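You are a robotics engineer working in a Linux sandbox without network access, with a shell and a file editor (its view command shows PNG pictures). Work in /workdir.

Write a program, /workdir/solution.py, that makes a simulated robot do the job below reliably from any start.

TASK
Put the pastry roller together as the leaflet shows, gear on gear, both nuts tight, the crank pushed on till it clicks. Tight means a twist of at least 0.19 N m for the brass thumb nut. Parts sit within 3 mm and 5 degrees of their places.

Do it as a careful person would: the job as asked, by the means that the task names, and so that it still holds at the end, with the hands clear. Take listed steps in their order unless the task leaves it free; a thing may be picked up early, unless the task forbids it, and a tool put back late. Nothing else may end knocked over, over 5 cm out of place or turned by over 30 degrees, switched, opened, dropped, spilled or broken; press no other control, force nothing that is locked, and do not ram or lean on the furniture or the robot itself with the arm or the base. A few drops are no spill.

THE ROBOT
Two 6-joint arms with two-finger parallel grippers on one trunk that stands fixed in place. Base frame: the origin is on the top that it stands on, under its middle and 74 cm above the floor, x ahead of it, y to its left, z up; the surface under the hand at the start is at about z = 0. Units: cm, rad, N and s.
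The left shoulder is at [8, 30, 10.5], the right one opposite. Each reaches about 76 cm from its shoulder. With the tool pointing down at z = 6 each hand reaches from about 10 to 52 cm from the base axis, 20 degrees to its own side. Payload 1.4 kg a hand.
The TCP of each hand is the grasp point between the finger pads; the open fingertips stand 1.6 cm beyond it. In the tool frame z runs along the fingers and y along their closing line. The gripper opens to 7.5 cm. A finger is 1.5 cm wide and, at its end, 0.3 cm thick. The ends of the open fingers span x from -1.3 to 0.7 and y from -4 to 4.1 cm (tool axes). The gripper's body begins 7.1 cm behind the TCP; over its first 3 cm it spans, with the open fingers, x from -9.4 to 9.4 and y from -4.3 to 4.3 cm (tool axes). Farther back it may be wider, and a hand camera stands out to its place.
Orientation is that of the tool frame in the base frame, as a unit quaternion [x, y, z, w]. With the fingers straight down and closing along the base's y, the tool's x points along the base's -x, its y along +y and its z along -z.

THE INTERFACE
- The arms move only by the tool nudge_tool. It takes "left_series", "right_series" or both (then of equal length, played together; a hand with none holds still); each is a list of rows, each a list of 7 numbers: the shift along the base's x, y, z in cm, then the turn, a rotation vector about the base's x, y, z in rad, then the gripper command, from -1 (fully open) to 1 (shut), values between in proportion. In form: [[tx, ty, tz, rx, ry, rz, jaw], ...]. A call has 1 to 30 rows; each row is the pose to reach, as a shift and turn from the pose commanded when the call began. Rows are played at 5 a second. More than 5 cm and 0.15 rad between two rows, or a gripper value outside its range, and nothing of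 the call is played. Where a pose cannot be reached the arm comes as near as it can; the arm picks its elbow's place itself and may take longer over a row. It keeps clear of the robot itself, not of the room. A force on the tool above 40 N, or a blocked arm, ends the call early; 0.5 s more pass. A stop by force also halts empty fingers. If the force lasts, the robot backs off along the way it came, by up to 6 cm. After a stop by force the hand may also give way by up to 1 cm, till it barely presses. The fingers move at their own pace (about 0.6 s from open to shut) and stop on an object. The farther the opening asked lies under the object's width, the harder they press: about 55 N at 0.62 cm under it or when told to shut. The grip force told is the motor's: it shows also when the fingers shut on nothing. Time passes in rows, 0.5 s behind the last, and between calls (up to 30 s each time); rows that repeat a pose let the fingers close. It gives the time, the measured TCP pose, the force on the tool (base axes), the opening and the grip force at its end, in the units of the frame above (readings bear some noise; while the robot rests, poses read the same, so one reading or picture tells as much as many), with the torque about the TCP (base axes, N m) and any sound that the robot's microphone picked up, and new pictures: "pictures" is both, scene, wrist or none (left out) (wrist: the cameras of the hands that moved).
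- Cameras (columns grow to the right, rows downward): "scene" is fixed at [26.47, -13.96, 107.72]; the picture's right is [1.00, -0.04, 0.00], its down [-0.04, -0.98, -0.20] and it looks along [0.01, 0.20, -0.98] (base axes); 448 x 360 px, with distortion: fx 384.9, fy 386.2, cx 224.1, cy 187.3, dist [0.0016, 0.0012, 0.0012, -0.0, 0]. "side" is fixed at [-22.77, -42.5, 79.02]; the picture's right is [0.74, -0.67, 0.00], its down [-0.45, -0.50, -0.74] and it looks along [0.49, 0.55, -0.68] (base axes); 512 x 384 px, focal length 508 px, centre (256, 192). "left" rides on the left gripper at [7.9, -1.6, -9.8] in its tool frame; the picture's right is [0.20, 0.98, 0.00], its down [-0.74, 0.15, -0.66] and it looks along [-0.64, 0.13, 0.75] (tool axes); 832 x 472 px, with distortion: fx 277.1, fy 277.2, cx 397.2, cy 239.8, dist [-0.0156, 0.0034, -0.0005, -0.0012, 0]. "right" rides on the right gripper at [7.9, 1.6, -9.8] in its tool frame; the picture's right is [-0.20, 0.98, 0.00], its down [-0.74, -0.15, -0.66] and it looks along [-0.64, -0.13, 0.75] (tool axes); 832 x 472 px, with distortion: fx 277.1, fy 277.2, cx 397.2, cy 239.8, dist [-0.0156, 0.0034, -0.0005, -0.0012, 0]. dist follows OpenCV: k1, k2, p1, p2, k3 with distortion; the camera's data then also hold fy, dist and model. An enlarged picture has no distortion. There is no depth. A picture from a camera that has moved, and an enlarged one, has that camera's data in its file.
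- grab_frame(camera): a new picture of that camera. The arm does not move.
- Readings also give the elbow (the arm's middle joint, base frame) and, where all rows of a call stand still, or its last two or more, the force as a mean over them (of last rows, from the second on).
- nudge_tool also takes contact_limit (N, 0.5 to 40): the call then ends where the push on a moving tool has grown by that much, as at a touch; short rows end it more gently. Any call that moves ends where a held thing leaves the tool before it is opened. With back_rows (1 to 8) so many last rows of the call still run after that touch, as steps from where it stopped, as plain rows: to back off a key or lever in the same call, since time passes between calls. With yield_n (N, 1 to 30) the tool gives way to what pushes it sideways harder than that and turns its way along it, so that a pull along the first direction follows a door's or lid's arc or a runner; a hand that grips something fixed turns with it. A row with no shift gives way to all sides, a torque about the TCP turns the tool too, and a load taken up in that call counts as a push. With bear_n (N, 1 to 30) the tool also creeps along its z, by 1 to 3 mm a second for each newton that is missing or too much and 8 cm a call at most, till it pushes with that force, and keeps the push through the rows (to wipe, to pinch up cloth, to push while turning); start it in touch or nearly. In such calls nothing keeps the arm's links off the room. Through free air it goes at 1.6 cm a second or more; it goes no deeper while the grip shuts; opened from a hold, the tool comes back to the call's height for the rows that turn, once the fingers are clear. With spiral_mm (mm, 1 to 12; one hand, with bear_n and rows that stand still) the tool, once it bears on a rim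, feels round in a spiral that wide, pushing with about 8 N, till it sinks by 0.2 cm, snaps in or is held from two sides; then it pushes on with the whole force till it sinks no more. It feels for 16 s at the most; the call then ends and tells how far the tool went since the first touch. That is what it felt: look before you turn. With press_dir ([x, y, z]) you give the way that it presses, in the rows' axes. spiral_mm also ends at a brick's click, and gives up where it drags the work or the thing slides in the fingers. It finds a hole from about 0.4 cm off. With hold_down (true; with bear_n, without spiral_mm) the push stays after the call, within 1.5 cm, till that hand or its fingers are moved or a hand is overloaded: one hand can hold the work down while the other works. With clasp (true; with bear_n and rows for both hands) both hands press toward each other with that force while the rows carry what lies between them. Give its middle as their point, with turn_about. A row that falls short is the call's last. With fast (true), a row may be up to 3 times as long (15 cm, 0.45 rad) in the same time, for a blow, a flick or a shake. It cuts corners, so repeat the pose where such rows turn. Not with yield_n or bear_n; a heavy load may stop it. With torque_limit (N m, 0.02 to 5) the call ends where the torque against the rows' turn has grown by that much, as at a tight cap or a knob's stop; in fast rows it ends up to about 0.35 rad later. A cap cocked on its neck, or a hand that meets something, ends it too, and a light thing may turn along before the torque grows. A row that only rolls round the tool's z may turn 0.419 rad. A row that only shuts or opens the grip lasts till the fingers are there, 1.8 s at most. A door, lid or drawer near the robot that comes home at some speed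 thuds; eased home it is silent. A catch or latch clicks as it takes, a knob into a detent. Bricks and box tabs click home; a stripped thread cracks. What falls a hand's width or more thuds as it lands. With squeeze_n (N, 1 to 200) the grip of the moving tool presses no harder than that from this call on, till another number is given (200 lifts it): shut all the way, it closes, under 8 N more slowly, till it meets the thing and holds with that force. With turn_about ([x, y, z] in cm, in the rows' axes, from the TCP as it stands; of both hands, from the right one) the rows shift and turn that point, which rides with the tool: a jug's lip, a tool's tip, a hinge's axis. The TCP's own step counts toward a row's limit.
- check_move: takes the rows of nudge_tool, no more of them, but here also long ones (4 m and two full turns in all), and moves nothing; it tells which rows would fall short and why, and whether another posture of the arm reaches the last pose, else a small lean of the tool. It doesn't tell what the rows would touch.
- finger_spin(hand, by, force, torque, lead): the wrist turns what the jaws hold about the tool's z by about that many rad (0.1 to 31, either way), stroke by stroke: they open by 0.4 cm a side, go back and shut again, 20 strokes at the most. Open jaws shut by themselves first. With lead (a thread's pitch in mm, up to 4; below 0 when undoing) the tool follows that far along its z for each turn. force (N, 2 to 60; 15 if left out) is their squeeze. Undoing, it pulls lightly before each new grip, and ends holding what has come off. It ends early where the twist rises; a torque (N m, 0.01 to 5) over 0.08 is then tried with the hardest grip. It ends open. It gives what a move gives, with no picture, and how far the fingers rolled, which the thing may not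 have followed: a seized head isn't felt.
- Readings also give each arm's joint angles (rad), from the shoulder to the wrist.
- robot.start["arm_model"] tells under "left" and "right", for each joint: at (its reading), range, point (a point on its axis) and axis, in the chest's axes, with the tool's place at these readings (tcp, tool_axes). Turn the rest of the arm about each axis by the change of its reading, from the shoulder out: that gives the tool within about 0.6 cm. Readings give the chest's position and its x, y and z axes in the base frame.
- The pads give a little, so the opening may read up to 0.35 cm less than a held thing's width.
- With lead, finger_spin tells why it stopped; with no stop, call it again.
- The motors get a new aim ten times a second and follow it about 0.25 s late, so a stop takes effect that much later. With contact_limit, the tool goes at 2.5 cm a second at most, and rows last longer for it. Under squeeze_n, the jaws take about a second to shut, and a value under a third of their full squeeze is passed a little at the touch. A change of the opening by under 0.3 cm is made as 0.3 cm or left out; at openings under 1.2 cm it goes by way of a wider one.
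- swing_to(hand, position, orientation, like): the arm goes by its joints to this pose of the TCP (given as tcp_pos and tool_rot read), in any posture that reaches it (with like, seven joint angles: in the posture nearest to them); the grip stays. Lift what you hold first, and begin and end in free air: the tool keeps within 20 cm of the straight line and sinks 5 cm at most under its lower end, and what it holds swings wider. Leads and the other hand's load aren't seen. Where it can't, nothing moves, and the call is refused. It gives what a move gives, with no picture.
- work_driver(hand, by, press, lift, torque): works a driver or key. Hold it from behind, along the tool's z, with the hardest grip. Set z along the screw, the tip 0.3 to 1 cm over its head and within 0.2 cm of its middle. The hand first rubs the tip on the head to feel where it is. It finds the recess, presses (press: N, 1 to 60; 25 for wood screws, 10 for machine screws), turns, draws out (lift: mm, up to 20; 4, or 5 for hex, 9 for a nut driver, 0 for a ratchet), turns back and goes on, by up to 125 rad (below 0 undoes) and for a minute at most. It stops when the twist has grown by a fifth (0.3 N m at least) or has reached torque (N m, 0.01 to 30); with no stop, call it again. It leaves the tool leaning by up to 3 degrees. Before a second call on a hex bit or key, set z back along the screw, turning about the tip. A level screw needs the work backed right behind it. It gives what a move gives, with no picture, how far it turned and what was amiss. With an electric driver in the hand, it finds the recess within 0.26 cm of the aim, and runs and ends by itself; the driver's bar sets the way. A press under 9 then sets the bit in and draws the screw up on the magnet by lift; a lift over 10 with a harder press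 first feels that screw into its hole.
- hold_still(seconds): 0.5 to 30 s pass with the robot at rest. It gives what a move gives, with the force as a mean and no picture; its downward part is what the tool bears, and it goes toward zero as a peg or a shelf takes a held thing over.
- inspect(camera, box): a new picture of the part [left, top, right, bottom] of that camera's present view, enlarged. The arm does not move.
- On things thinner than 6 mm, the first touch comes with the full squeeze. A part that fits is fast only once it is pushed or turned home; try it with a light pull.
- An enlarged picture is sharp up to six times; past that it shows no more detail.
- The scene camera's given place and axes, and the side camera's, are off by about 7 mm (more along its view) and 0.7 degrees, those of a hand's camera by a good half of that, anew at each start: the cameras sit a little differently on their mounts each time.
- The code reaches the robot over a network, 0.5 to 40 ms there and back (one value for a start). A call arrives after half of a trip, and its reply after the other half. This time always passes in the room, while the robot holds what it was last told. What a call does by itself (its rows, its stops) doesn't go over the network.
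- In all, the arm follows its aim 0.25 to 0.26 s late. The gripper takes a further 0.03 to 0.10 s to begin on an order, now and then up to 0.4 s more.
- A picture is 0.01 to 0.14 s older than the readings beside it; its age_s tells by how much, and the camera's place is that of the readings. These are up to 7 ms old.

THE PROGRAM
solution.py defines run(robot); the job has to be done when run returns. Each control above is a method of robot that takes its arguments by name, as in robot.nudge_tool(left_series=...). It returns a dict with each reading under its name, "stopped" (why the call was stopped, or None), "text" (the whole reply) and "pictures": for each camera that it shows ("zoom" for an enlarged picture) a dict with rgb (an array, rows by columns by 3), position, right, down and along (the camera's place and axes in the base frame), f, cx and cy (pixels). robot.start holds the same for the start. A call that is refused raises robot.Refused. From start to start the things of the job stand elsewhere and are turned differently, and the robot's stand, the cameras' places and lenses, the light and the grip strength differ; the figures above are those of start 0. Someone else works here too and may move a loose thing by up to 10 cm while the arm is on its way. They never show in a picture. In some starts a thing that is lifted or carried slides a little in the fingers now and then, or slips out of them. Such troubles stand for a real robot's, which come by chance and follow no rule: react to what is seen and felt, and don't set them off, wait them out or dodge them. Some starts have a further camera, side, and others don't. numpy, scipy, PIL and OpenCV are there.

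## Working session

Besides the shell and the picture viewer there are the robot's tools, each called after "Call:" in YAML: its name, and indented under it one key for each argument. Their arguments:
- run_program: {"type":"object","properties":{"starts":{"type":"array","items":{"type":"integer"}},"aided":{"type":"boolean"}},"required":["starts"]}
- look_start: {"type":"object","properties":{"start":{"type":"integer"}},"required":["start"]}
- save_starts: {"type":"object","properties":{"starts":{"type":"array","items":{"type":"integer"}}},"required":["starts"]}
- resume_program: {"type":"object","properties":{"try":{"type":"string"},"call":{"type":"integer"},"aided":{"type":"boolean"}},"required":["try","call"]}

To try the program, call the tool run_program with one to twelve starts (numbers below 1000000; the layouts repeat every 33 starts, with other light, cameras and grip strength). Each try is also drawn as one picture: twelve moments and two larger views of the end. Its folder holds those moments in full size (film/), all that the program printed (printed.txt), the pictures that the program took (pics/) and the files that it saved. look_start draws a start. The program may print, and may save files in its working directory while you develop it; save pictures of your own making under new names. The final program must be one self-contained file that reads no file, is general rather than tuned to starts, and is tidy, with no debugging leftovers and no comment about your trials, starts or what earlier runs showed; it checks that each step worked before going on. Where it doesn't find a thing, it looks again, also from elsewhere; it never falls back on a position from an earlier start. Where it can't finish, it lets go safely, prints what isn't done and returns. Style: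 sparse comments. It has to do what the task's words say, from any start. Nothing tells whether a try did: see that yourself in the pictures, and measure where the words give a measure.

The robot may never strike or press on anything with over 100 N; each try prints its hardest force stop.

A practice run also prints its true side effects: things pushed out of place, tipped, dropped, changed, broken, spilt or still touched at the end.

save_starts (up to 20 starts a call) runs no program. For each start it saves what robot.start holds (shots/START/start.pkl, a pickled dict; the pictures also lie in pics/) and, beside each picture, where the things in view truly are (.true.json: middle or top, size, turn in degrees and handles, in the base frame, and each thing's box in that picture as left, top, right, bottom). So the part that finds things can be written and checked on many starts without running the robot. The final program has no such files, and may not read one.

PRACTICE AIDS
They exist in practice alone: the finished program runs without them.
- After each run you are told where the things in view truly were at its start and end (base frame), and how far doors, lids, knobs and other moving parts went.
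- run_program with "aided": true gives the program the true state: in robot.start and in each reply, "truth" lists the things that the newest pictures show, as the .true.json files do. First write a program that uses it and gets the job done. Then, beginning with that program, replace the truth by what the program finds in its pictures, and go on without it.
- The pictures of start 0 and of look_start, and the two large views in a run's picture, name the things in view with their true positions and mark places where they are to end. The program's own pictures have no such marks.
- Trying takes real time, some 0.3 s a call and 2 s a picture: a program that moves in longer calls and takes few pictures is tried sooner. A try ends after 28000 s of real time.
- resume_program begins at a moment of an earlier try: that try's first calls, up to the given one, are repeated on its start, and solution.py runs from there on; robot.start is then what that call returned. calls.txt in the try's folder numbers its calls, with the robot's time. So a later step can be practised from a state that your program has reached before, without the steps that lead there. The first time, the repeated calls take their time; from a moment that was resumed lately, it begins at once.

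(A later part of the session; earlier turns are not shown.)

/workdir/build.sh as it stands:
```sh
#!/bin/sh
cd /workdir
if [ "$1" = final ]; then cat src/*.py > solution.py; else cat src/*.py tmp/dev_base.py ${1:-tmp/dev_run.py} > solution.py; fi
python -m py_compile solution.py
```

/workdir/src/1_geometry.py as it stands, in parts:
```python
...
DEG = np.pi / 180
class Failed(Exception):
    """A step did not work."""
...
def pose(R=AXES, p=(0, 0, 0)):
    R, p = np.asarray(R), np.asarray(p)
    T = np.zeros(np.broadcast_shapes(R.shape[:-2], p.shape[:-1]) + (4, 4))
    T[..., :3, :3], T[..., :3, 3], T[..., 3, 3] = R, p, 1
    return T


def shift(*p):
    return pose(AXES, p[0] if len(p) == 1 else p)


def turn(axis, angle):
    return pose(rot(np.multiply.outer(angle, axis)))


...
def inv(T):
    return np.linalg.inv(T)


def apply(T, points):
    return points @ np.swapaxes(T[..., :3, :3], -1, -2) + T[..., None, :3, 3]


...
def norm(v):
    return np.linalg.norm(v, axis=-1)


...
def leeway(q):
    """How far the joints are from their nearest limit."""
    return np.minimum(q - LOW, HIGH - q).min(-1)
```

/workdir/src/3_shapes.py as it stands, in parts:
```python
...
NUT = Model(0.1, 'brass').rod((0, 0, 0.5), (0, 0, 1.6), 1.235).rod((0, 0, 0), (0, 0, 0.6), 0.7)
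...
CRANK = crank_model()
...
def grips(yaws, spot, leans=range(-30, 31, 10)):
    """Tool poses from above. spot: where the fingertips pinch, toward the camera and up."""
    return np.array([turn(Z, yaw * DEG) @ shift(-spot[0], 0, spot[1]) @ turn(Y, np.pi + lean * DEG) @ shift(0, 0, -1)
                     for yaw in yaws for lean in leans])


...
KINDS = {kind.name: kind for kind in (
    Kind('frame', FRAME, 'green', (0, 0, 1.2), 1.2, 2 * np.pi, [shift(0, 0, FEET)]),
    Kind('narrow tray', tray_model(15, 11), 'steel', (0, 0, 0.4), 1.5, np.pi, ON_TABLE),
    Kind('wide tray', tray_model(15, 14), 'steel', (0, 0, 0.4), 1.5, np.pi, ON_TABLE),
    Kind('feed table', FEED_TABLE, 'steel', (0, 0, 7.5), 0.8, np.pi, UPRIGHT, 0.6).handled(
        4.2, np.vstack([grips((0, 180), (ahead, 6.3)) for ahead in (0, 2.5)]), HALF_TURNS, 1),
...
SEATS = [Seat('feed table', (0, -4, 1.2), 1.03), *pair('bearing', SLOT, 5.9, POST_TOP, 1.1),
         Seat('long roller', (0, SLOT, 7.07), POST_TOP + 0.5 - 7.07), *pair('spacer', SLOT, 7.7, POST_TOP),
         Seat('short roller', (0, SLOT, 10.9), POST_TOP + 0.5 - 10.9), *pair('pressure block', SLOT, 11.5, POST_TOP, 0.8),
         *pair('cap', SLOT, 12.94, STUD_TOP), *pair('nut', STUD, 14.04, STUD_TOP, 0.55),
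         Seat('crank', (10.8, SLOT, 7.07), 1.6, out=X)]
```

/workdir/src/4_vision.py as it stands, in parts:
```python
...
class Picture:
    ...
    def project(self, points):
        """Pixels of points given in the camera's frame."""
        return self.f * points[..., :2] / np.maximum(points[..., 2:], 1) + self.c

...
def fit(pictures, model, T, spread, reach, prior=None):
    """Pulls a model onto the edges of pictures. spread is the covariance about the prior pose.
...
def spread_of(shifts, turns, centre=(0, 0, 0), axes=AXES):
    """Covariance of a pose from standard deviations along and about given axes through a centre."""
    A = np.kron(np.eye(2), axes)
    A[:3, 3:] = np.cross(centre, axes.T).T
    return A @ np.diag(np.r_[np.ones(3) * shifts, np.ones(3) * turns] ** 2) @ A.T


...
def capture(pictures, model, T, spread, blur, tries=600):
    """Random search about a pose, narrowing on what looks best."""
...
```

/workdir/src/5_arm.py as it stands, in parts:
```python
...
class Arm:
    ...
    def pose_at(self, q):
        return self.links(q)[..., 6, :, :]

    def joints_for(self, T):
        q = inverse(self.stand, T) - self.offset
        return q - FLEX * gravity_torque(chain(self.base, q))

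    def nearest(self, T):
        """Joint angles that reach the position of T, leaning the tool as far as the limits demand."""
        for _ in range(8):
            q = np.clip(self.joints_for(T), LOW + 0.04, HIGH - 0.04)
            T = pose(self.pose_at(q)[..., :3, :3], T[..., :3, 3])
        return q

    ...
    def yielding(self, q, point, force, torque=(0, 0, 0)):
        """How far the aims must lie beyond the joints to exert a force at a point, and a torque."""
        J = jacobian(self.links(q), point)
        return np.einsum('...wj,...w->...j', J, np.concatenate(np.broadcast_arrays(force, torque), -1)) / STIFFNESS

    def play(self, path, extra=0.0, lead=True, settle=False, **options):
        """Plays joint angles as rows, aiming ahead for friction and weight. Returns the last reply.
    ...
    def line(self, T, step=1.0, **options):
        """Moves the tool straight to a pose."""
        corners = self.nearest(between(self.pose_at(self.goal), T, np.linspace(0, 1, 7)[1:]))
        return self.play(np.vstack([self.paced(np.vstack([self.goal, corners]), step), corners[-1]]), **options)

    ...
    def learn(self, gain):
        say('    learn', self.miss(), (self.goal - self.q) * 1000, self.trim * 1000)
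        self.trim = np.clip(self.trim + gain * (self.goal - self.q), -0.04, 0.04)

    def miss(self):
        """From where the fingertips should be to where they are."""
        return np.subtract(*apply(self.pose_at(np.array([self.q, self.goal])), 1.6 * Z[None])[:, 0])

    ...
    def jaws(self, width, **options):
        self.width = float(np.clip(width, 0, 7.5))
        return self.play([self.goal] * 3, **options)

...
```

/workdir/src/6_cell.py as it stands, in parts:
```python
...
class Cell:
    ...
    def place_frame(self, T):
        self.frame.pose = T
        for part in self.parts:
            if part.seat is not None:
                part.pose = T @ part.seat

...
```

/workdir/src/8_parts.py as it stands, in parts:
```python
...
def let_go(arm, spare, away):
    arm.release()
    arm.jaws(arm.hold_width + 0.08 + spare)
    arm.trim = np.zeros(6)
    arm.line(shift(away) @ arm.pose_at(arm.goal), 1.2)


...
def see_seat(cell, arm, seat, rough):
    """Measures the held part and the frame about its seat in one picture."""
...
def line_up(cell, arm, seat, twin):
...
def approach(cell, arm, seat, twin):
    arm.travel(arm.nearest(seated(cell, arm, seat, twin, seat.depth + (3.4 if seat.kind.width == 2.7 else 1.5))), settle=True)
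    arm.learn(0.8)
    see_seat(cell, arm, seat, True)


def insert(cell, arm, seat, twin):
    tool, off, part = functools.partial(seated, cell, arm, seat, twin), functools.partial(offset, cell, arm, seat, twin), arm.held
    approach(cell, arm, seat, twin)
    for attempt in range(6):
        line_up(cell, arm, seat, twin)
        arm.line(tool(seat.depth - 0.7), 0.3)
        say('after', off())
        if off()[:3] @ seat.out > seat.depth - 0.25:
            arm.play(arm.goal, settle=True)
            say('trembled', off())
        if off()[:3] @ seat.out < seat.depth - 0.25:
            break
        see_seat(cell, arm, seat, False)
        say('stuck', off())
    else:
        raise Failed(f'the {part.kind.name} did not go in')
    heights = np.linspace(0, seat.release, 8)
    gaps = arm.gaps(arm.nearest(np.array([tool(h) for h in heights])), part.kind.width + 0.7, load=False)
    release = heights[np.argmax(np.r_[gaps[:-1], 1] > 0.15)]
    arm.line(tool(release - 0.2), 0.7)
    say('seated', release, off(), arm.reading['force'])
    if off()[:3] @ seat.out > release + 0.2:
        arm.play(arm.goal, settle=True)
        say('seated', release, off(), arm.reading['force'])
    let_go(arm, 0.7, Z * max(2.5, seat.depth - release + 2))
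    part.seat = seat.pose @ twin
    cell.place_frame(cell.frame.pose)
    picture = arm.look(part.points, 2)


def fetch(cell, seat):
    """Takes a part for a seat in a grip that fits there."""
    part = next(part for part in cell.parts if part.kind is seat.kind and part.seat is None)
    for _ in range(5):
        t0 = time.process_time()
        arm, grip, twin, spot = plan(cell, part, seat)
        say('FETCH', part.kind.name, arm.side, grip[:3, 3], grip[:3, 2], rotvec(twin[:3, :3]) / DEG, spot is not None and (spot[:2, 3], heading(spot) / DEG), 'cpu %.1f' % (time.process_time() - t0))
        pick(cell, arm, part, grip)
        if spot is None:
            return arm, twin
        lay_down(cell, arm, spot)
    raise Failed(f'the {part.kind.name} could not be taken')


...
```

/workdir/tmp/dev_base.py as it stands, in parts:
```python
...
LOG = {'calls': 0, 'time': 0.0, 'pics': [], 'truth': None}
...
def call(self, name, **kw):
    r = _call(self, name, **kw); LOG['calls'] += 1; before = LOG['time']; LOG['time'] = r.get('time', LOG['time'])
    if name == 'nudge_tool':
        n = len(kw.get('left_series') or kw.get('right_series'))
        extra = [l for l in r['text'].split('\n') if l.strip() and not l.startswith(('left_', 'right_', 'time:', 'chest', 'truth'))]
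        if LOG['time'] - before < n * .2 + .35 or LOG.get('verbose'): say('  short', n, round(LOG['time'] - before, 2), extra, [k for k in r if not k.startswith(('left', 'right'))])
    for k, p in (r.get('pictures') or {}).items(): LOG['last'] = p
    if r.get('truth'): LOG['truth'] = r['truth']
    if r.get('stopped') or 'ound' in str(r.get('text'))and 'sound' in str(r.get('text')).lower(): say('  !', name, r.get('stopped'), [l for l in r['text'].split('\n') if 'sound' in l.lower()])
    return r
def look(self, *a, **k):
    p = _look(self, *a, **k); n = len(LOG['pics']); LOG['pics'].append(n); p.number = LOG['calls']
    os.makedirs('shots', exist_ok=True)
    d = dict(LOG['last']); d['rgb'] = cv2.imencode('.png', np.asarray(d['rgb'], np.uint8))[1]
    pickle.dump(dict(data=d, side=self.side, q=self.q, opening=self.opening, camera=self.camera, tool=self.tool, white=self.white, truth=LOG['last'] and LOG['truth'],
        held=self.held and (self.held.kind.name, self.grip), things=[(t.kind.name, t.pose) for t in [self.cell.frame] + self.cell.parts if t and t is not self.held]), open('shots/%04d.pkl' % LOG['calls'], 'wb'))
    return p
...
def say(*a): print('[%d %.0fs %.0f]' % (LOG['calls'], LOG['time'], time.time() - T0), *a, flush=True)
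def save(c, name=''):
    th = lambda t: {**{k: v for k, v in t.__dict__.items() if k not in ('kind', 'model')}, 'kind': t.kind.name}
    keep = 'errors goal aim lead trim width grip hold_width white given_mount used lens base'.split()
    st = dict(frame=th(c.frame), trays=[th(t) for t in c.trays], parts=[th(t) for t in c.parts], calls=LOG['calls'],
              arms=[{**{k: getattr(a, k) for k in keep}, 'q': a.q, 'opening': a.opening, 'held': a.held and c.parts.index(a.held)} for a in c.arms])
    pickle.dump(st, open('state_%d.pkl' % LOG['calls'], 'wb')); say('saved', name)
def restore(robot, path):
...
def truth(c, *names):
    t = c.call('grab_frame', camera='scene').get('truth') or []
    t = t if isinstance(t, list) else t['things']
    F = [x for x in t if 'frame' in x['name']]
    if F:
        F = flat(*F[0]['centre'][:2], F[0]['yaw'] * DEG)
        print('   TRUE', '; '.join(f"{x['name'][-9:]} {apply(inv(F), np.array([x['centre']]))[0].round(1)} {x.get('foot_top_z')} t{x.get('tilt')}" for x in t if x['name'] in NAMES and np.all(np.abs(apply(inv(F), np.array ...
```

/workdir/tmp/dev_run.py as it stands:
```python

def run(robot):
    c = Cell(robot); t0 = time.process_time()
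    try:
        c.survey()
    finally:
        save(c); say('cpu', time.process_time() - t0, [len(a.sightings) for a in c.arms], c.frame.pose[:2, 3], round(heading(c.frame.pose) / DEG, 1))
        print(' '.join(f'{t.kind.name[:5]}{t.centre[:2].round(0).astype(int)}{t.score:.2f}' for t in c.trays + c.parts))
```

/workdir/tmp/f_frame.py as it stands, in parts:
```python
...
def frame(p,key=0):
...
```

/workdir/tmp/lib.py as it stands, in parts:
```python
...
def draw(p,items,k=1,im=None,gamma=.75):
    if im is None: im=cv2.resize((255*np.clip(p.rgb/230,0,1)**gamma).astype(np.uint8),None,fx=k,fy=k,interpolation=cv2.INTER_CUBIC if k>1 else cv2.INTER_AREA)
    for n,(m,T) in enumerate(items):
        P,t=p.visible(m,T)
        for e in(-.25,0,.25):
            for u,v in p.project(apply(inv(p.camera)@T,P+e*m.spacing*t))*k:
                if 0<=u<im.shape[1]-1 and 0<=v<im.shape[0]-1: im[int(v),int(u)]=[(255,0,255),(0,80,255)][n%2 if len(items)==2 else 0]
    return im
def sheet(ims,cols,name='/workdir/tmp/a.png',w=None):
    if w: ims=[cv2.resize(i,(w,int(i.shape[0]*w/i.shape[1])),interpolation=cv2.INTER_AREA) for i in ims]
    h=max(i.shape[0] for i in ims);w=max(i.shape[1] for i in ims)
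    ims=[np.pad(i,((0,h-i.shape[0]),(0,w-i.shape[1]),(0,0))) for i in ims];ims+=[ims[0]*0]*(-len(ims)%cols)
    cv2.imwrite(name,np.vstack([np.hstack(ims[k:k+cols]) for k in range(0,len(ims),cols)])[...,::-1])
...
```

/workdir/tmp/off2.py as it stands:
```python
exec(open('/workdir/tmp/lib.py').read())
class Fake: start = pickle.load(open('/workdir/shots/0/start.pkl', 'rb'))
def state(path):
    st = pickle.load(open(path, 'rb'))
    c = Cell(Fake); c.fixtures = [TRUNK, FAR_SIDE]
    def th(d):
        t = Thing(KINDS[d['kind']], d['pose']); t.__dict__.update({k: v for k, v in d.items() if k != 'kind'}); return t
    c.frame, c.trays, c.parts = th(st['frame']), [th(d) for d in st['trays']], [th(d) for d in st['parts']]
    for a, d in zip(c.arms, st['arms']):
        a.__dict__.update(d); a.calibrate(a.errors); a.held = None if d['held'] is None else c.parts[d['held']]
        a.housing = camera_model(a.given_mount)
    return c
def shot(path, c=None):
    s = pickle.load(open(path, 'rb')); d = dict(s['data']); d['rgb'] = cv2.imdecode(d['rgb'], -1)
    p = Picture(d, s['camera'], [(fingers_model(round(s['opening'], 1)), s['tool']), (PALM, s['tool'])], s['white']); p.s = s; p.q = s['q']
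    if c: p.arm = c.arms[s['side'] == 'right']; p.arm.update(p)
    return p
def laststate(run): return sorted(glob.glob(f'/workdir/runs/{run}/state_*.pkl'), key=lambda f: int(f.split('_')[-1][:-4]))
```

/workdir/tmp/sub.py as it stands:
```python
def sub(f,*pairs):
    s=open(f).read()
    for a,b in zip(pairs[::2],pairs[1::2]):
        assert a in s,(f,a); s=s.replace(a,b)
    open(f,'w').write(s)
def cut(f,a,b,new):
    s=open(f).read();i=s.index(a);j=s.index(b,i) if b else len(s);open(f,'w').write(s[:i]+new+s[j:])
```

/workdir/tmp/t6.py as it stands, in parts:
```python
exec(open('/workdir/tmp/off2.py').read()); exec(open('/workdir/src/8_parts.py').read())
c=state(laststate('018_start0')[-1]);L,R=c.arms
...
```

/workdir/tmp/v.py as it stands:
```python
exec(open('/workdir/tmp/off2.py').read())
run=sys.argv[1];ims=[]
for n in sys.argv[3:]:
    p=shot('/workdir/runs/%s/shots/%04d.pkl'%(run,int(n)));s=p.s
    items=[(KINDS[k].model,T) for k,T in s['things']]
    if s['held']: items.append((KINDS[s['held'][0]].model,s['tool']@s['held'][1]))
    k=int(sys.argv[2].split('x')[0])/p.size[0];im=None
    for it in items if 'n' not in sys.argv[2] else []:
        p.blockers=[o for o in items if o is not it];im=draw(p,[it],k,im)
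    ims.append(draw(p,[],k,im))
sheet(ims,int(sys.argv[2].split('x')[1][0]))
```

```bash
cd /workdir && python - <<'E'
exec(open('tmp/sub.py').read())
cut('src/8_parts.py', 'def insert(', 'def fetch', '''def enter(cell, arm, seat, twin):
    """Brings the held part into the mouth of its seat."""
    tool, off = (functools.partial(f, cell, arm, seat, twin) for f in (seated, offset))
    approach(cell, arm, seat, twin)
    for attempt in range(6):
        line_up(cell, arm, seat, twin)
        arm.line(tool(seat.depth - 0.8), 0.3)
        say('after', off())
        if off()[:3] @ seat.out > seat.depth - 0.35:
            arm.play(arm.goal, settle=True)
            say('trembled', off())
        if off()[:3] @ seat.out < seat.depth - 0.35:
            return
        see_seat(cell, arm, seat, False)
        say('stuck', off())
    raise Failed(f'the {seat.kind.name} did not go in')


def insert(cell, arm, seat, twin):
    tool, off, part = functools.partial(seated, cell, arm, seat, twin), functools.partial(offset, cell, arm, seat, twin), arm.held
    enter(cell, arm, seat, twin)
    heights = np.linspace(0, seat.release, 8)
    gaps = arm.gaps(arm.nearest(np.array([tool(h) for h in heights])), part.kind.width + 0.7, load=False)
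    release = heights[np.argmax(np.r_[gaps[:-1], 1] > 0.15)]
    arm.line(tool(release - 0.2), 0.7)
    say('seated', release, off(), arm.reading['force'])
    if off()[:3] @ seat.out > release + 0.2:
        arm.play(arm.goal, settle=True)
        say('seated', release, off(), arm.reading['force'])
    let_go(arm, 0.7, Z * max(2.5, seat.depth - release + 2))
    part.seat = seat.pose @ twin
    cell.place_frame(cell.frame.pose)
    picture = arm.look(part.points, 2)


''')
open('src/9_fasten.py','w').write('''

# ----------------------------------------------------------- nuts and crank

NUT_HOLD = shift(0, 0, 0.25) @ KINDS['nut'].grips[0]
SEATED_TWIST, TIGHT_TWIST = 0.17, 0.45  # N m as read, with the wrist's own friction


def swing(arm, T):
    """The yaws of the longest clockwise stroke about a nut's seat."""
    yaws = np.arange(360, -360, -4) * DEG
    good = leeway(arm.joints_for(T @ turn(Z, yaws) @ NUT_HOLD)) > 0.05
    runs = [list(run) for reached, run in itertools.groupby(range(len(yaws)), good.__getitem__) if reached]
    run = max(runs, key=len, default=[])
    if len(run) < 10:
        raise Failed('the hand cannot turn the nut')
    return np.linspace(yaws[run[0]], yaws[run[-1]], len(run) // 5 + 2)


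def nut_height(cell, arm, seat):
    T = cell.frame.pose @ seat.pose
    picture, guess = arm.look(apply(T, NUT.points), 2), T @ shift(0, 0, 0.3)
    spread = spread_of((0.06, 0.06, 0.35), 0.3 * DEG)
    N, _, found = fit([picture], NUT, capture([picture], NUT, guess, spread, 0.2, 100), spread, 0.15, guess)
    say('nut', round(found, 2), (inv(T) @ N)[:3, 3])
    if found < 0.35:
        raise Failed('the nut is not on its stud')
    return (inv(T) @ N)[2, 3]


def tighten(cell, arm, seat):
    """Runs a nut down in strokes with a grip that slips when it seats, then draws it tight with the full grip."""
    T, width = cell.frame.pose @ seat.pose, seat.kind.width
    yaws = swing(arm, T)
    back, forth = (arm.nearest(T @ shift(0, 0, z) @ turn(Z, yaws) @ NUT_HOLD) for z in (0, -0.15))
    arm.width = width + 1.1
    arm.line(shift(0, 0, 2.5) @ arm.pose_at(back[0]), 2)
    arm.line(arm.pose_at(back[0]), settle=True)
    arm.learn(0.8)
    twist_felt = 0
    for stroke in range(45):
        if stroke % 10 == 0:
            nut_height(cell, arm, seat)
        if twist_felt < SEATED_TWIST:
            arm.width = width - 0.35
            arm.play([arm.goal, *forth[1:]], fast=True)
            twist_felt = arm.reading['wrist_torque'][2]
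            say('stroke', stroke, arm.reading['wrist_torque'], arm.reading['finger_force'], arm.opening, arm.miss(), (arm.goal - arm.q)[5])
        elif nut_height(cell, arm, seat) > 0.25:
            twist_felt = 0
        elif draw_tight(arm, T, yaws):
            arm.jaws(width + 1.1)
            arm.line(shift(0, 0, 3) @ arm.tool)
            return
        arm.width = width + 1.1
        start = np.argmin(norm(back - arm.goal))
        arm.play([arm.goal, *back[start::-1]], fast=True)
    raise Failed('the nut did not get tight')


def draw_tight(arm, T, yaws):
    arm.jaws(0)
    yaw, felt = yaws[0], [0, 0]
    while yaw > yaws[-1] + 0.2:
        yaw -= np.clip(0.5 * (TIGHT_TWIST - felt[-1]), 0.03, 0.2)
        arm.play(arm.nearest(T @ turn(Z, yaw) @ NUT_HOLD), lead=False)
        felt.append(arm.reading['wrist_torque'][2])
        say('tight', (yaws[0] - yaw) / DEG, arm.reading['wrist_torque'], arm.opening)
        if np.mean(felt[-2:]) > TIGHT_TWIST:
            return True
    return False


def push_on(cell, arm, seat, twin):
    """Pushes the crank along its axle, harder step by step, until it clicks."""
    tool, off = (functools.partial(f, cell, arm, seat, twin) for f in (seated, offset))
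    enter(cell, arm, seat, twin)
    arm.line(tool(0), 0.3)
    say('on', off())
    F = cell.frame.pose @ seat.pose
    for force in range(4, 37, 4):
        reply = arm.play([arm.goal] * 2, arm.yielding(arm.goal, F[:3, 3], -force * F[:3, 0]), lead=False)
        say('push', force, off(), arm.reading['force'], arm.opening)
        if 'click' in reply['text'] or off()[0] < -0.8:
            break
    arm.play([arm.goal] * 2)
    say('eased', off())
    part = arm.held
    let_go(arm, 1.2, 4 * Z)
    part.seat = seat.pose @ twin
    cell.place_frame(cell.frame.pose)
    arm.look(part.points, 3)
''')
sub('tmp/dev_base.py', """        if LOG['time'] - before < n * .2 + .35 or LOG.get('verbose'): say('  short', n, round(LOG['time'] - before, 2), extra, [k for k in r if not k.startswith(('left', 'right'))])
""", """        extra = [l for l in extra if 'joints allow' not in l]; keys = {k: r[k] for k in r if not k.startswith(('left', 'right', 'chest')) and k not in ('stopped', 'text', 'time', 'truth', 'pictures')}
        if LOG['time'] - before < n * .2 + .35 or extra or keys: say('  note', n, round(LOG['time'] - before, 2), extra, keys)
""")
E
cat > tmp/x1.py <<'E'

def run(robot):
    c = restore(robot, '/workdir/runs/025_start0/state_759.pkl')
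    nut = [p for p in c.parts if p.kind.name == 'nut' and p.pose[2, 3] > 5][0]; nut.seat = SEATS[11].pose; c.place_frame(c.frame.pose)
    try:
        seat = SEATS[12]
        arm, twin = fetch(c, seat)
        insert(c, arm, seat, twin); truth(c)
        tighten(c, arm, seat); truth(c); save(c)
        seat = SEATS[13]
        arm, twin = fetch(c, seat); save(c); say(twin)
        push_on(c, arm, seat, twin)
    finally:
        truth(c); save(c)
E
./build.sh tmp/x1.py
```

```text
(no output)
```

Call:
resume_program:
  try: "025_start0"
  call: 759
  aided: true

```text
start 0: the program ran to its end; ended at 2026 s after 168 calls; force stops 0; side effects: none; picture: runs/026_start0/film.png
truly, at the start (base frame, cm): dough roller frame middle [37.4, 11.5, 7.8], turned -179.0 degrees; brass bearing middle [24.0, 43.4, 1.3], turned -90.0 degrees; brass bearing middle [30.8, 43.4, 1.3], turned -90.0 degrees; spacer block middle [24.0, 37.0, 2.3], turned -90.0 degrees; spacer block middle [30.8, 37.0, 2.3], turned -90.0 degrees; pressure block middle [24.0, 30.6, 1.1], turned -90.0 degrees; pressure block middle [30.8, 30.6, 1.1], turned -90.0 degrees; long-axle roller middle [30.3, -18.1, 2.3], turned 172.0 degrees; short-axle roller middle [23.5, -15.9, 2.3], turned 171.0 degrees; feed table middle [41.5, -14.1, 4.2], turned -98.0 degrees; cheek cap middle [41.5, 43.6, 1.0], turned -90.0 degrees; cheek cap middle [41.5, 37.8, 1.0], turned -90.0 degrees; crank middle [38.8, -26.9, 1.5], turned -8.0 degrees; brass thumb nut middle [38.0, 31.0, 1.2], turned -90.0 degrees; brass thumb nut middle [44.5, 31.0, 1.2], turned -90.0 degrees; grey tray middle [34.5, 37.0, 0.6], turned -90.0 degrees
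truly, at the end (base frame, cm): dough roller frame middle [29.5, 12.1, 7.8], turned 68.0 degrees; brass bearing middle [24.5, 4.9, 7.1], turned -112.0 degrees; brass bearing middle [30.8, 20.7, 7.1], turned -112.0 degrees; spacer block middle [24.5, 4.9, 9.9], turned -112.0 degrees; spacer block middle [30.8, 20.8, 9.9], turned -111.0 degrees; pressure block middle [30.8, 20.7, 12.5], turned -112.0 degrees; pressure block middle [24.4, 4.9, 12.5], turned -112.0 degrees; long-axle roller middle [27.9, 13.4, 7.4], turned -22.0 degrees; short-axle roller middle [27.4, 12.2, 11.2], turned -22.0 degrees; feed table middle [33.3, 10.6, 5.3], turned -112.0 degrees; cheek cap middle [30.8, 20.7, 13.8], turned -111.0 degrees; cheek cap middle [24.4, 5.0, 13.8], turned -112.0 degrees; crank middle [32.9, 26.0, 5.2], turned -41.0 degrees; brass thumb nut middle [28.5, 21.7, 15.1], turned -113.0 degrees; brass thumb nut middle [22.2, 5.9, 15.1], turned 163.0 degrees; grey tray middle [34.5, 37.0, 0.6], turned -90.0 degrees
4  4.43 -1.3  -8.81 -0.35  6.87]
[907 1994s 1105]     learn [ 0.01  0.04 -0.04] [ 0.33  0.86 -1.89  2.99 -2.64  0.18] [ 3.59  4.36 -3.36 -9.5  -0.63  7.5 ]
[907 1994s 1105] before [ 1.94  0.   -0.06  0.02 -0.17 -0.  ]
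[908 1996s 1109] after [ 1.28 -0.1   0.1  -0.22 -0.65  0.43]
[909 1999s 1122] trembled [ 1.32 -0.11 -0.05 -0.   -0.93  0.44]
[910 1999s 1123] see_held 0.56 [ 0.08 -0.03  0.04 -0.47  0.26  0.96]
[910 1999s 1123] see_frame 0.0 [-0.  0.  0.  0.  0. -0.]
[910 1999s 1123] stuck [ 1.4  -0.14 -0.   -0.48 -0.68  1.39]
[911 2003s 1129]     learn [0.06 0.03 0.13] [-2.19  1.13  3.88 -2.18  2.38 -2.56] [ 3.75  4.79 -4.3  -8.01 -1.95  7.59]
[912 2003s 1129] see_held 0.46 [-0.06  0.04  0.05 -0.55  0.11 -0.77]
[912 2003s 1129] see_frame 0.0 [-0.  0.  0.  0.  0. -0.]
[913 2007s 1134]     learn [ 0.1  -0.05 -0.04] [ 1.72  1.36 -2.6   6.08  1.04  2.27] [ 2.    5.7  -1.2  -9.75 -0.05  5.54]
[914 2010s 1138]     learn [-0.08  0.03 -0.02] [ 0.44  1.11 -1.68 -0.71 -2.82 -0.82] [ 3.38  6.78 -3.29 -4.89  0.78  7.36]
[915 2013s 1142]     learn [ 0.02  0.02 -0.04] [-0.69  0.74 -2.    3.35  0.09 -1.84] [ 3.6   7.34 -4.12 -5.24 -0.63  6.95]
[915 2013s 1142] before [ 1.92 -0.   -0.03 -0.07 -0.05 -0.07]
[916 2015s 1146] after [ 1.14  0.04 -0.14  0.24 -0.5   0.61]
[917 2017s 1152] on [ 0.43  0.09 -0.29  0.8  -0.83  0.45]
[918 2018s 1155] push 4 [-0.29  0.22 -0.08  0.91  0.72 -0.17] [1.7, 3.1, -1.8] 2.08
[919 2018s 1158] push 8 [-0.4   0.26 -0.05  0.85  1.04 -0.18] [4.4, 5.9, -1.6] 2.08
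[920 2019s 1162] push 12 [-0.53  0.33 -0.04  0.94  1.38 -0.28] [4.3, 8.1, -3.0] 2.08
[921 2020s 1165]   note 2 0.9 ['heard: snap'] {'heard': 'snap'}
[921 2020s 1165] push 16 [-0.76  0.4   0.01  1.02  1.87 -0.62] [6.4, 14.0, -4.2] 2.08
[922 2021s 1169] push 20 [-0.88  0.47  0.03  1.06  2.12 -0.97] [6.6, 15.9, -4.3] 2.08
[923 2023s 1176] eased [-0.25  0.14 -0.11  0.5   0.73 -0.16]
   TRUE s bearing [-8.5  1.9  7.1] [6.2, 8.0] t0; s bearing [8.5 2.  7.1] [6.2, 8.0] t0; cer block [-8.5  1.9  9.9] [8.0, 11.8] t0; cer block [8.6 2.1 9.9] [8.0, 11.8] t0; ure block [ 8.5  2.  12.5] [11.8, 13.2] t0; ure block [-8.6  2.  12.5] [11.8, 13.2] t0; le roller [0.6 2.  7.4] [5.3, 9.5] t90; le roller [-0.7  2.  11.2] [9.1, 13.3] t90; eed table [ 0.  -4.1  5.3] [1.5, 9.0] t0; cheek cap [ 8.5  2.  13.8] [13.2, 14.3] t0; cheek cap [-8.5  2.1 13.8] [13.2, 14.3] t0; crank [14.2  2.1  5.2] [1.9, 8.5] t90; thumb nut [ 8.5  4.5 15.1] [14.3, 15.9] t0; thumb nut [-8.5  4.4 15.1] [14.3, 15.9] t0
[927 2026s 1183] saved
```

```bash
cd /workdir && grep -v "learn" runs/026_start0/printed.txt | sed 's/TRUE.*eed table/TRUE/' | cut -c1-260 | sed 's/np.float64//g'; ls runs/026_start0/shots
```

```text
[759 0s 564] FETCH nut left [-0.3   0.17  1.87] [ 0.21 -0.12 -0.97] [  0.   0. -60.] False cpu 0.0
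[761 1682s 568] confirm nut 0.69 1.03 [-0.13  0.04  0.06  0.   -0.   -0.  ]
[764 1691s 576] gripped 2.5 [ 0.   -0.05  0.12]
[765 1691s 576] see_held 0.74 [ 0.02 -0.06 -0.02 -0.22 -0.11 -0.01]
[768 1698s 588] see_held 0.7 [-0.01  0.   -0.    0.16  0.37 -0.  ]
[768 1698s 588] see_frame 0.54 [ 0.01 -0.19  0.19  0.14 -0.01 -0.4 ]
[770 1702s 594] see_held 0.68 [-0.01  0.    0.01 -0.11 -0.24 -0.  ]
[770 1702s 594] see_frame 0.67 [ 0.01  0.11  0.04  0.06  0.04 -0.09]
[772 1709s 603] before [-0.03  0.03  1.61  0.08 -0.08 -0.13]
[773 1711s 607] after [ 0.01 -0.08  0.58  0.31 -0.02 -0.01]
[774 1712s 612] seated 0.0 [ 0.08 -0.14  0.37 -0.95 -0.15 -0.01] [3.2, -1.6, 6.4]
[775 1715s 624] seated 0.0 [ 0.07 -0.14  0.37 -0.96 -0.06 -0.14] [-0.3, -0.3, 2.8]
   TRUE [ 0.  -4.1  5.3] [1.5, 9.0] t0; cheek cap [ 8.6  2.1 13.8] [13.2, 14.4] t0; cheek cap [-8.5  2.1 13.8] [13.2, 14.3] t0; thumb nut [ 8.5  4.5 15.7] [14.9, 16.5] t0; thumb nut [-8.5  4.4 15.1] [14.3, 15.9] t0
[782 1728s 635] nut 0.64 [-0.01 -0.22  0.4 ]
[783 1731s 645] stroke 0 [0.02, -0.22, 0.04] 21.1 2.5 [ 0.23  0.26 -0.01] 0.003314444210205103
[787 1738s 661] stroke 1 [0.02, 0.2, 0.12] 26.4 2.5 [ 0.19 -0.01  0.11] 0.012342547939573567
[791 1744s 676] stroke 2 [0.05, 0.09, 0.09] 21.0 2.5 [ 0.23 -0.01  0.2 ] 0.01387993495125528
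[795 1751s 692] stroke 3 [-0.04, -0.26, 0.1] 21.4 2.46 [ 0.21 -0.02  0.24] 0.010120370620556374
[799 1758s 707] stroke 4 [0.03, -0.17, 0.13] 26.4 2.5 [0.24 0.15 0.19] 0.003280454457424309
[803 1764s 723] stroke 5 [0.02, -0.21, 0.05] 26.8 2.5 [0.25 0.13 0.19] 0.007828276090094066
[807 1771s 739] stroke 6 [0.07, 0.24, 0.08] 21.4 2.46 [0.26 0.15 0.15] 0.006396295483507952
[811 1778s 755] stroke 7 [0.07, -0.05, 0.08] 21.8 2.5 [0.22 0.08 0.25] 0.004935818408497772
[815 1785s 770] stroke 8 [0.09, 0.13, 0.04] 26.1 2.5 [0.23 0.06 0.21] 0.010774598075288688
[819 1791s 785] stroke 9 [0.03, -0.22, 0.07] 21.7 2.46 [0.24 0.16 0.19] 0.009000859372604086
[822 1795s 790] nut 0.58 [-0.04 -0.23 -0.05]
[824 1798s 801] stroke 10 [0.02, -0.15, 0.06] 21.3 2.5 [0.23 0.12 0.22] -0.0002419939703068863
[828 1805s 816] stroke 11 [0.09, 0.16, 0.07] 27.3 2.5 [0.2  0.15 0.14] 0.005573833530408967
[832 1812s 833] stroke 12 [0.09, 0.1, 0.12] 21.5 2.46 [0.22 0.19 0.3 ] 0.001785567371983765
[836 1819s 851] stroke 13 [0.08, 0.0, 0.3] 22.5 2.5 [0.23 0.13 0.26] 0.028819928487370028
[839 1822s 856] nut 0.6 [-0.05 -0.25 -0.23]
[841 1825s 864] tight 11.459155902616475 [0.24, 0.21, 0.55] 2.4
[842 1826s 866] tight 13.178029288008958 [-0.05, -0.1, 0.53] 2.4
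   TRUE [ 0.  -4.1  5.3] [1.5, 9.0] t0; cheek cap [ 8.5  2.  13.8] [13.2, 14.3] t0; cheek cap [-8.5  2.1 13.8] [13.2, 14.3] t0; thumb nut [ 8.5  4.5 15.1] [14.3, 15.9] t0; thumb nut [-8.5  4.4 15.1] [14.3, 15.9] t0
[845 1829s 870] saved 
[845 1829s 872] FETCH crank right [4.7 4.4 1. ] [-0.  0. -1.] [0. 0. 0.] (array([12.28, -3.49]), (-138.54544540367317)) cpu 1.3
[848 1839s 880] confirm crank 0.48 0.78 [-0.14 -0.07 -0.19 -0.    0.    0.  ]
[851 1848s 886] gripped 2.08 [0.06 0.1  0.13]
[852 1848s 887] see_held 0.57 [ 0.01  0.04  0.06 -0.47 -0.04 -0.19]
[856 1864s 905] laid [-0.11 -0.05  0.22]
[858 1867s 907] FETCH crank left [4.7 4.4 1. ] [ 0.  0. -1.] [0. 0. 0.] False cpu 0.1
[862 1880s 918] confirm crank 0.4 0.8 [ 0.23 -0.23 -0.1   0.    0.   -0.  ]
[866 1893s 929] gripped 2.08 [-0.04  0.01 -0.09]
[867 1893s 929] see_held 0.42 [-0.14  0.07  0.11  0.57  1.33 -1.06]
[868 1894s 932] saved 
[868 1894s 932] [[1. 0. 0. 0.]
 [0. 1. 0. 0.]
 [0. 0. 1. 0.]
 [0. 0. 0. 1.]]
[872 1912s 955] see_held 0.46 [ 0.04 -0.03 -0.06  0.11 -0.36  0.37]
[872 1912s 955] see_frame 0.75 [ 0.16 -0.15 -0.   -0.01 -0.01 -0.07]
[874 1915s 960] see_held 0.53 [ 0.04 -0.03 -0.   -0.01 -0.    0.51]
[874 1915s 960] see_frame 0.0 [ 0. -0.  0.  0. -0. -0.]
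[876 1922s 969] before [ 1.88  0.03 -0.02 -0.04 -0.05 -0.28]
[877 1924s 973] after [ 1.31 -0.25  0.09 -0.14 -0.91  0.72]
[878 1927s 985] trembled [ 1.31 -0.22  0.05 -0.32 -1.2   0.32]
[879 1927s 986] see_held 0.75 [-0.03  0.02 -0.12  0.38 -1.1  -0.22]
[879 1927s 986] see_frame 0.0 [ 0. -0.  0.  0. -0. -0.]
[879 1927s 986] stuck [ 1.28 -0.2  -0.08  0.06 -2.3   0.1 ]
[881 1931s 992] see_held 0.4 [ 0.02 -0.03  0.05  0.57  0.88  0.06]
[881 1931s 992] see_frame 0.0 [ 0. -0.  0.  0. -0. -0.]
[884 1941s 1004] before [1.91 0.04 0.01 0.16 0.25 0.12]
[885 1943s 1008] after [ 1.29 -0.13  0.02  0.04 -0.87  0.57]
[886 1946s 1020] trembled [ 1.3  -0.23  0.02 -0.12 -0.9   0.48]
[887 1946s 1020] see_held 0.67 [-0.02  0.01 -0.05 -0.24 -0.75  0.14]
[887 1946s 1020] see_frame 0.0 [ 0. -0.  0.  0. -0. -0.]
[887 1946s 1020] stuck [ 1.28 -0.23 -0.03 -0.36 -1.65  0.63]
[889 1950s 1026] see_held 0.38 [ 0.03 -0.03 -0.    0.61  0.42  0.11]
[889 1950s 1026] see_frame 0.0 [ 0. -0.  0.  0. -0. -0.]
[892 1960s 1038] before [ 1.88 -0.04 -0.08  0.19  0.01  0.22]
[893 1962s 1042] after [ 1.28 -0.16  0.07 -0.42 -1.03  0.68]
[894 1965s 1054] trembled [ 1.3  -0.13 -0.02 -0.26 -1.    0.42]
[895 1965s 1055] see_held 0.56 [ 0.02  0.01 -0.05  0.97  0.55  0.14]
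[895 1965s 1055] see_frame 0.0 [ 0. -0.  0.  0. -0. -0.]
[895 1965s 1055] stuck [ 1.32 -0.12 -0.07  0.7  -0.45  0.57]
[897 1968s 1061] see_held 0.43 [ 0.01 -0.01  0.09 -0.66  0.28  0.14]
[897 1968s 1061] see_frame 0.46 [ 0.04 -0.05 -0.   -0.05 -0.04 -0.02]
[900 1979s 1073] before [ 1.9   0.01 -0.01  0.07 -0.05 -0.1 ]
[901 1980s 1078] after [ 1.27 -0.03 -0.04  0.22 -0.52  0.9 ]
[902 1984s 1089] trembled [ 1.27 -0.08 -0.11  0.16 -1.04  0.35]
[903 1984s 1090] see_held 0.66 [-0.02  0.02 -0.16  0.4  -1.35 -0.23]
[903 1984s 1090] see_frame 0.0 [ 0.  0. -0. -0.  0.  0.]
[903 1984s 1090] stuck [ 1.24 -0.06 -0.28  0.57 -2.39  0.12]
[905 1987s 1097] see_held 0.39 [ 0.01 -0.03  0.12 -0.07  0.9   0.09]
[905 1987s 1097] see_frame 0.9 [-0.01 -0.08 -0.01 -0.09  0.    0.17]
[907 1994s 1105] before [ 1.94  0.   -0.06  0.02 -0.17 -0.  ]
[908 1996s 1109] after [ 1.28 -0.1   0.1  -0.22 -0.65  0.43]
[909 1999s 1122] trembled [ 1.32 -0.11 -0.05 -0.   -0.93  0.44]
[910 1999s 1123] see_held 0.56 [ 0.08 -0.03  0.04 -0.47  0.26  0.96]
[910 1999s 1123] see_frame 0.0 [-0.  0.  0.  0.  0. -0.]
[910 1999s 1123] stuck [ 1.4  -0.14 -0.   -0.48 -0.68  1.39]
[912 2003s 1129] see_held 0.46 [-0.06  0.04  0.05 -0.55  0.11 -0.77]
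[912 2003s 1129] see_frame 0.0 [-0.  0.  0.  0.  0. -0.]
[915 2013s 1142] before [ 1.92 -0.   -0.03 -0.07 -0.05 -0.07]
[916 2015s 1146] after [ 1.14  0.04 -0.14  0.24 -0.5   0.61]
[917 2017s 1152] on [ 0.43  0.09 -0.29  0.8  -0.83  0.45]
[918 2018s 1155] push 4 [-0.29  0.22 -0.08  0.91  0.72 -0.17] [1.7, 3.1, -1.8] 2.08
[919 2018s 1158] push 8 [-0.4   0.26 -0.05  0.85  1.04 -0.18] [4.4, 5.9, -1.6] 2.08
[920 2019s 1162] push 12 [-0.53  0.33 -0.04  0.94  1.38 -0.28] [4.3, 8.1, -3.0] 2.08
[921 2020s 1165]   note 2 0.9 ['heard: snap'] {'heard': 'snap'}
[921 2020s 1165] push 16 [-0.76  0.4   0.01  1.02  1.87 -0.62] [6.4, 14.0, -4.2] 2.08
[922 2021s 1169] push 20 [-0.88  0.47  0.03  1.06  2.12 -0.97] [6.6, 15.9, -4.3] 2.08
[923 2023s 1176] eased [-0.25  0.14 -0.11  0.5   0.73 -0.16]
   TRUE [ 0.  -4.1  5.3] [1.5, 9.0] t0; cheek cap [ 8.5  2.  13.8] [13.2, 14.3] t0; cheek cap [-8.5  2.1 13.8] [13.2, 14.3] t0; crank [14.2  2.1  5.2] [1.9, 8.5] t90; thumb nut [ 8.5  4.5 15.1] [14.3, 15.9] t0; thumb nut [-8.5  4.4 15.1] [14.3, 15.9] t0
[927 2026s 1183] saved 
0761.pkl
0765.pkl
0768.pkl
0770.pkl
0778.pkl
0782.pkl
0822.pkl
0839.pkl
0848.pkl
0852.pkl
0862.pkl
0867.pkl
0872.pkl
0874.pkl
0879.pkl
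0881.pkl
0887.pkl
0889.pkl
0895.pkl
0897.pkl
0903.pkl
0905.pkl
0910.pkl
0912.pkl
0926.pkl
```

```bash
cd /workdir && python tmp/v.py 026_start0 420x3 782 839 862 867 872 874 879 910 926
```

```text
(no output)
```

View /workdir/tmp/a.png

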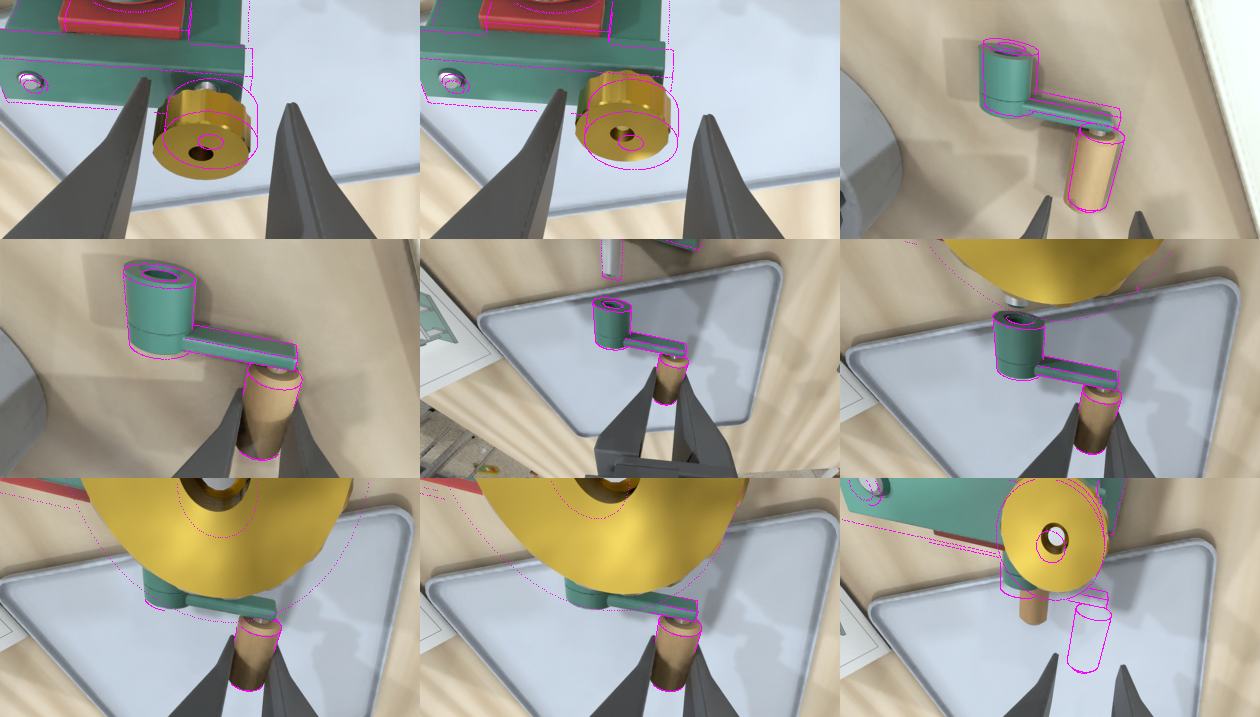

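View /workdir/runs/026_start0/film.png

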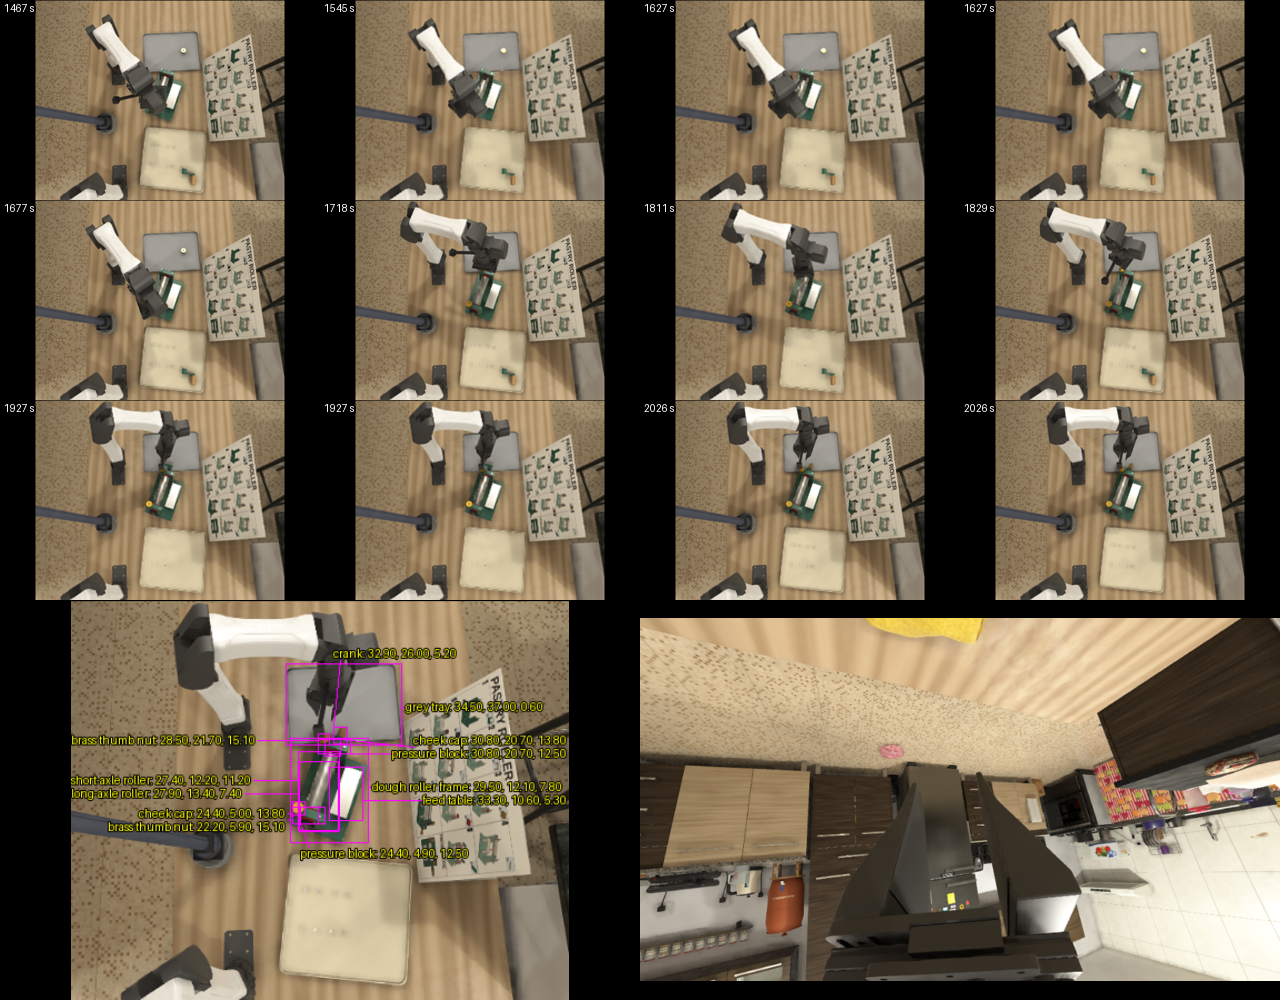

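```bash
cd /workdir && cat > tmp/t8.py <<'E'
exec(open('/workdir/tmp/off2.py').read())
ims=[]
for n in (852,867,862,848):
    p=shot('runs/026_start0/shots/%04d.pkl'%n); s=p.s
    T=s['tool']@s['held'][1] if s['held'] else [T for k,T in s['things'] if k=='crank'][0]
    T,_,f=fit([p],CRANK,T,spread_of(.3,2*DEG),.3); print(f)
    im=draw(p,[(CRANK,T)],2.0)
    u=p.project(apply(inv(p.camera)@T,CRANK.points))*2; lo=u.min(0).astype(int).clip(20)-20; hi=u.max(0).astype(int)+20
    im=im[lo[1]:hi[1],lo[0]:hi[0]]; ims.append(cv2.resize(im,(620,int(620*im.shape[0]/im.shape[1])),interpolation=cv2.INTER_AREA))
sheet(ims,2)
E
OMP_NUM_THREADS=1 python tmp/t8.py
```

```text
0.5689301727348857
0.42548225216659147
0.18096053816896637
0.4887052653524437
```

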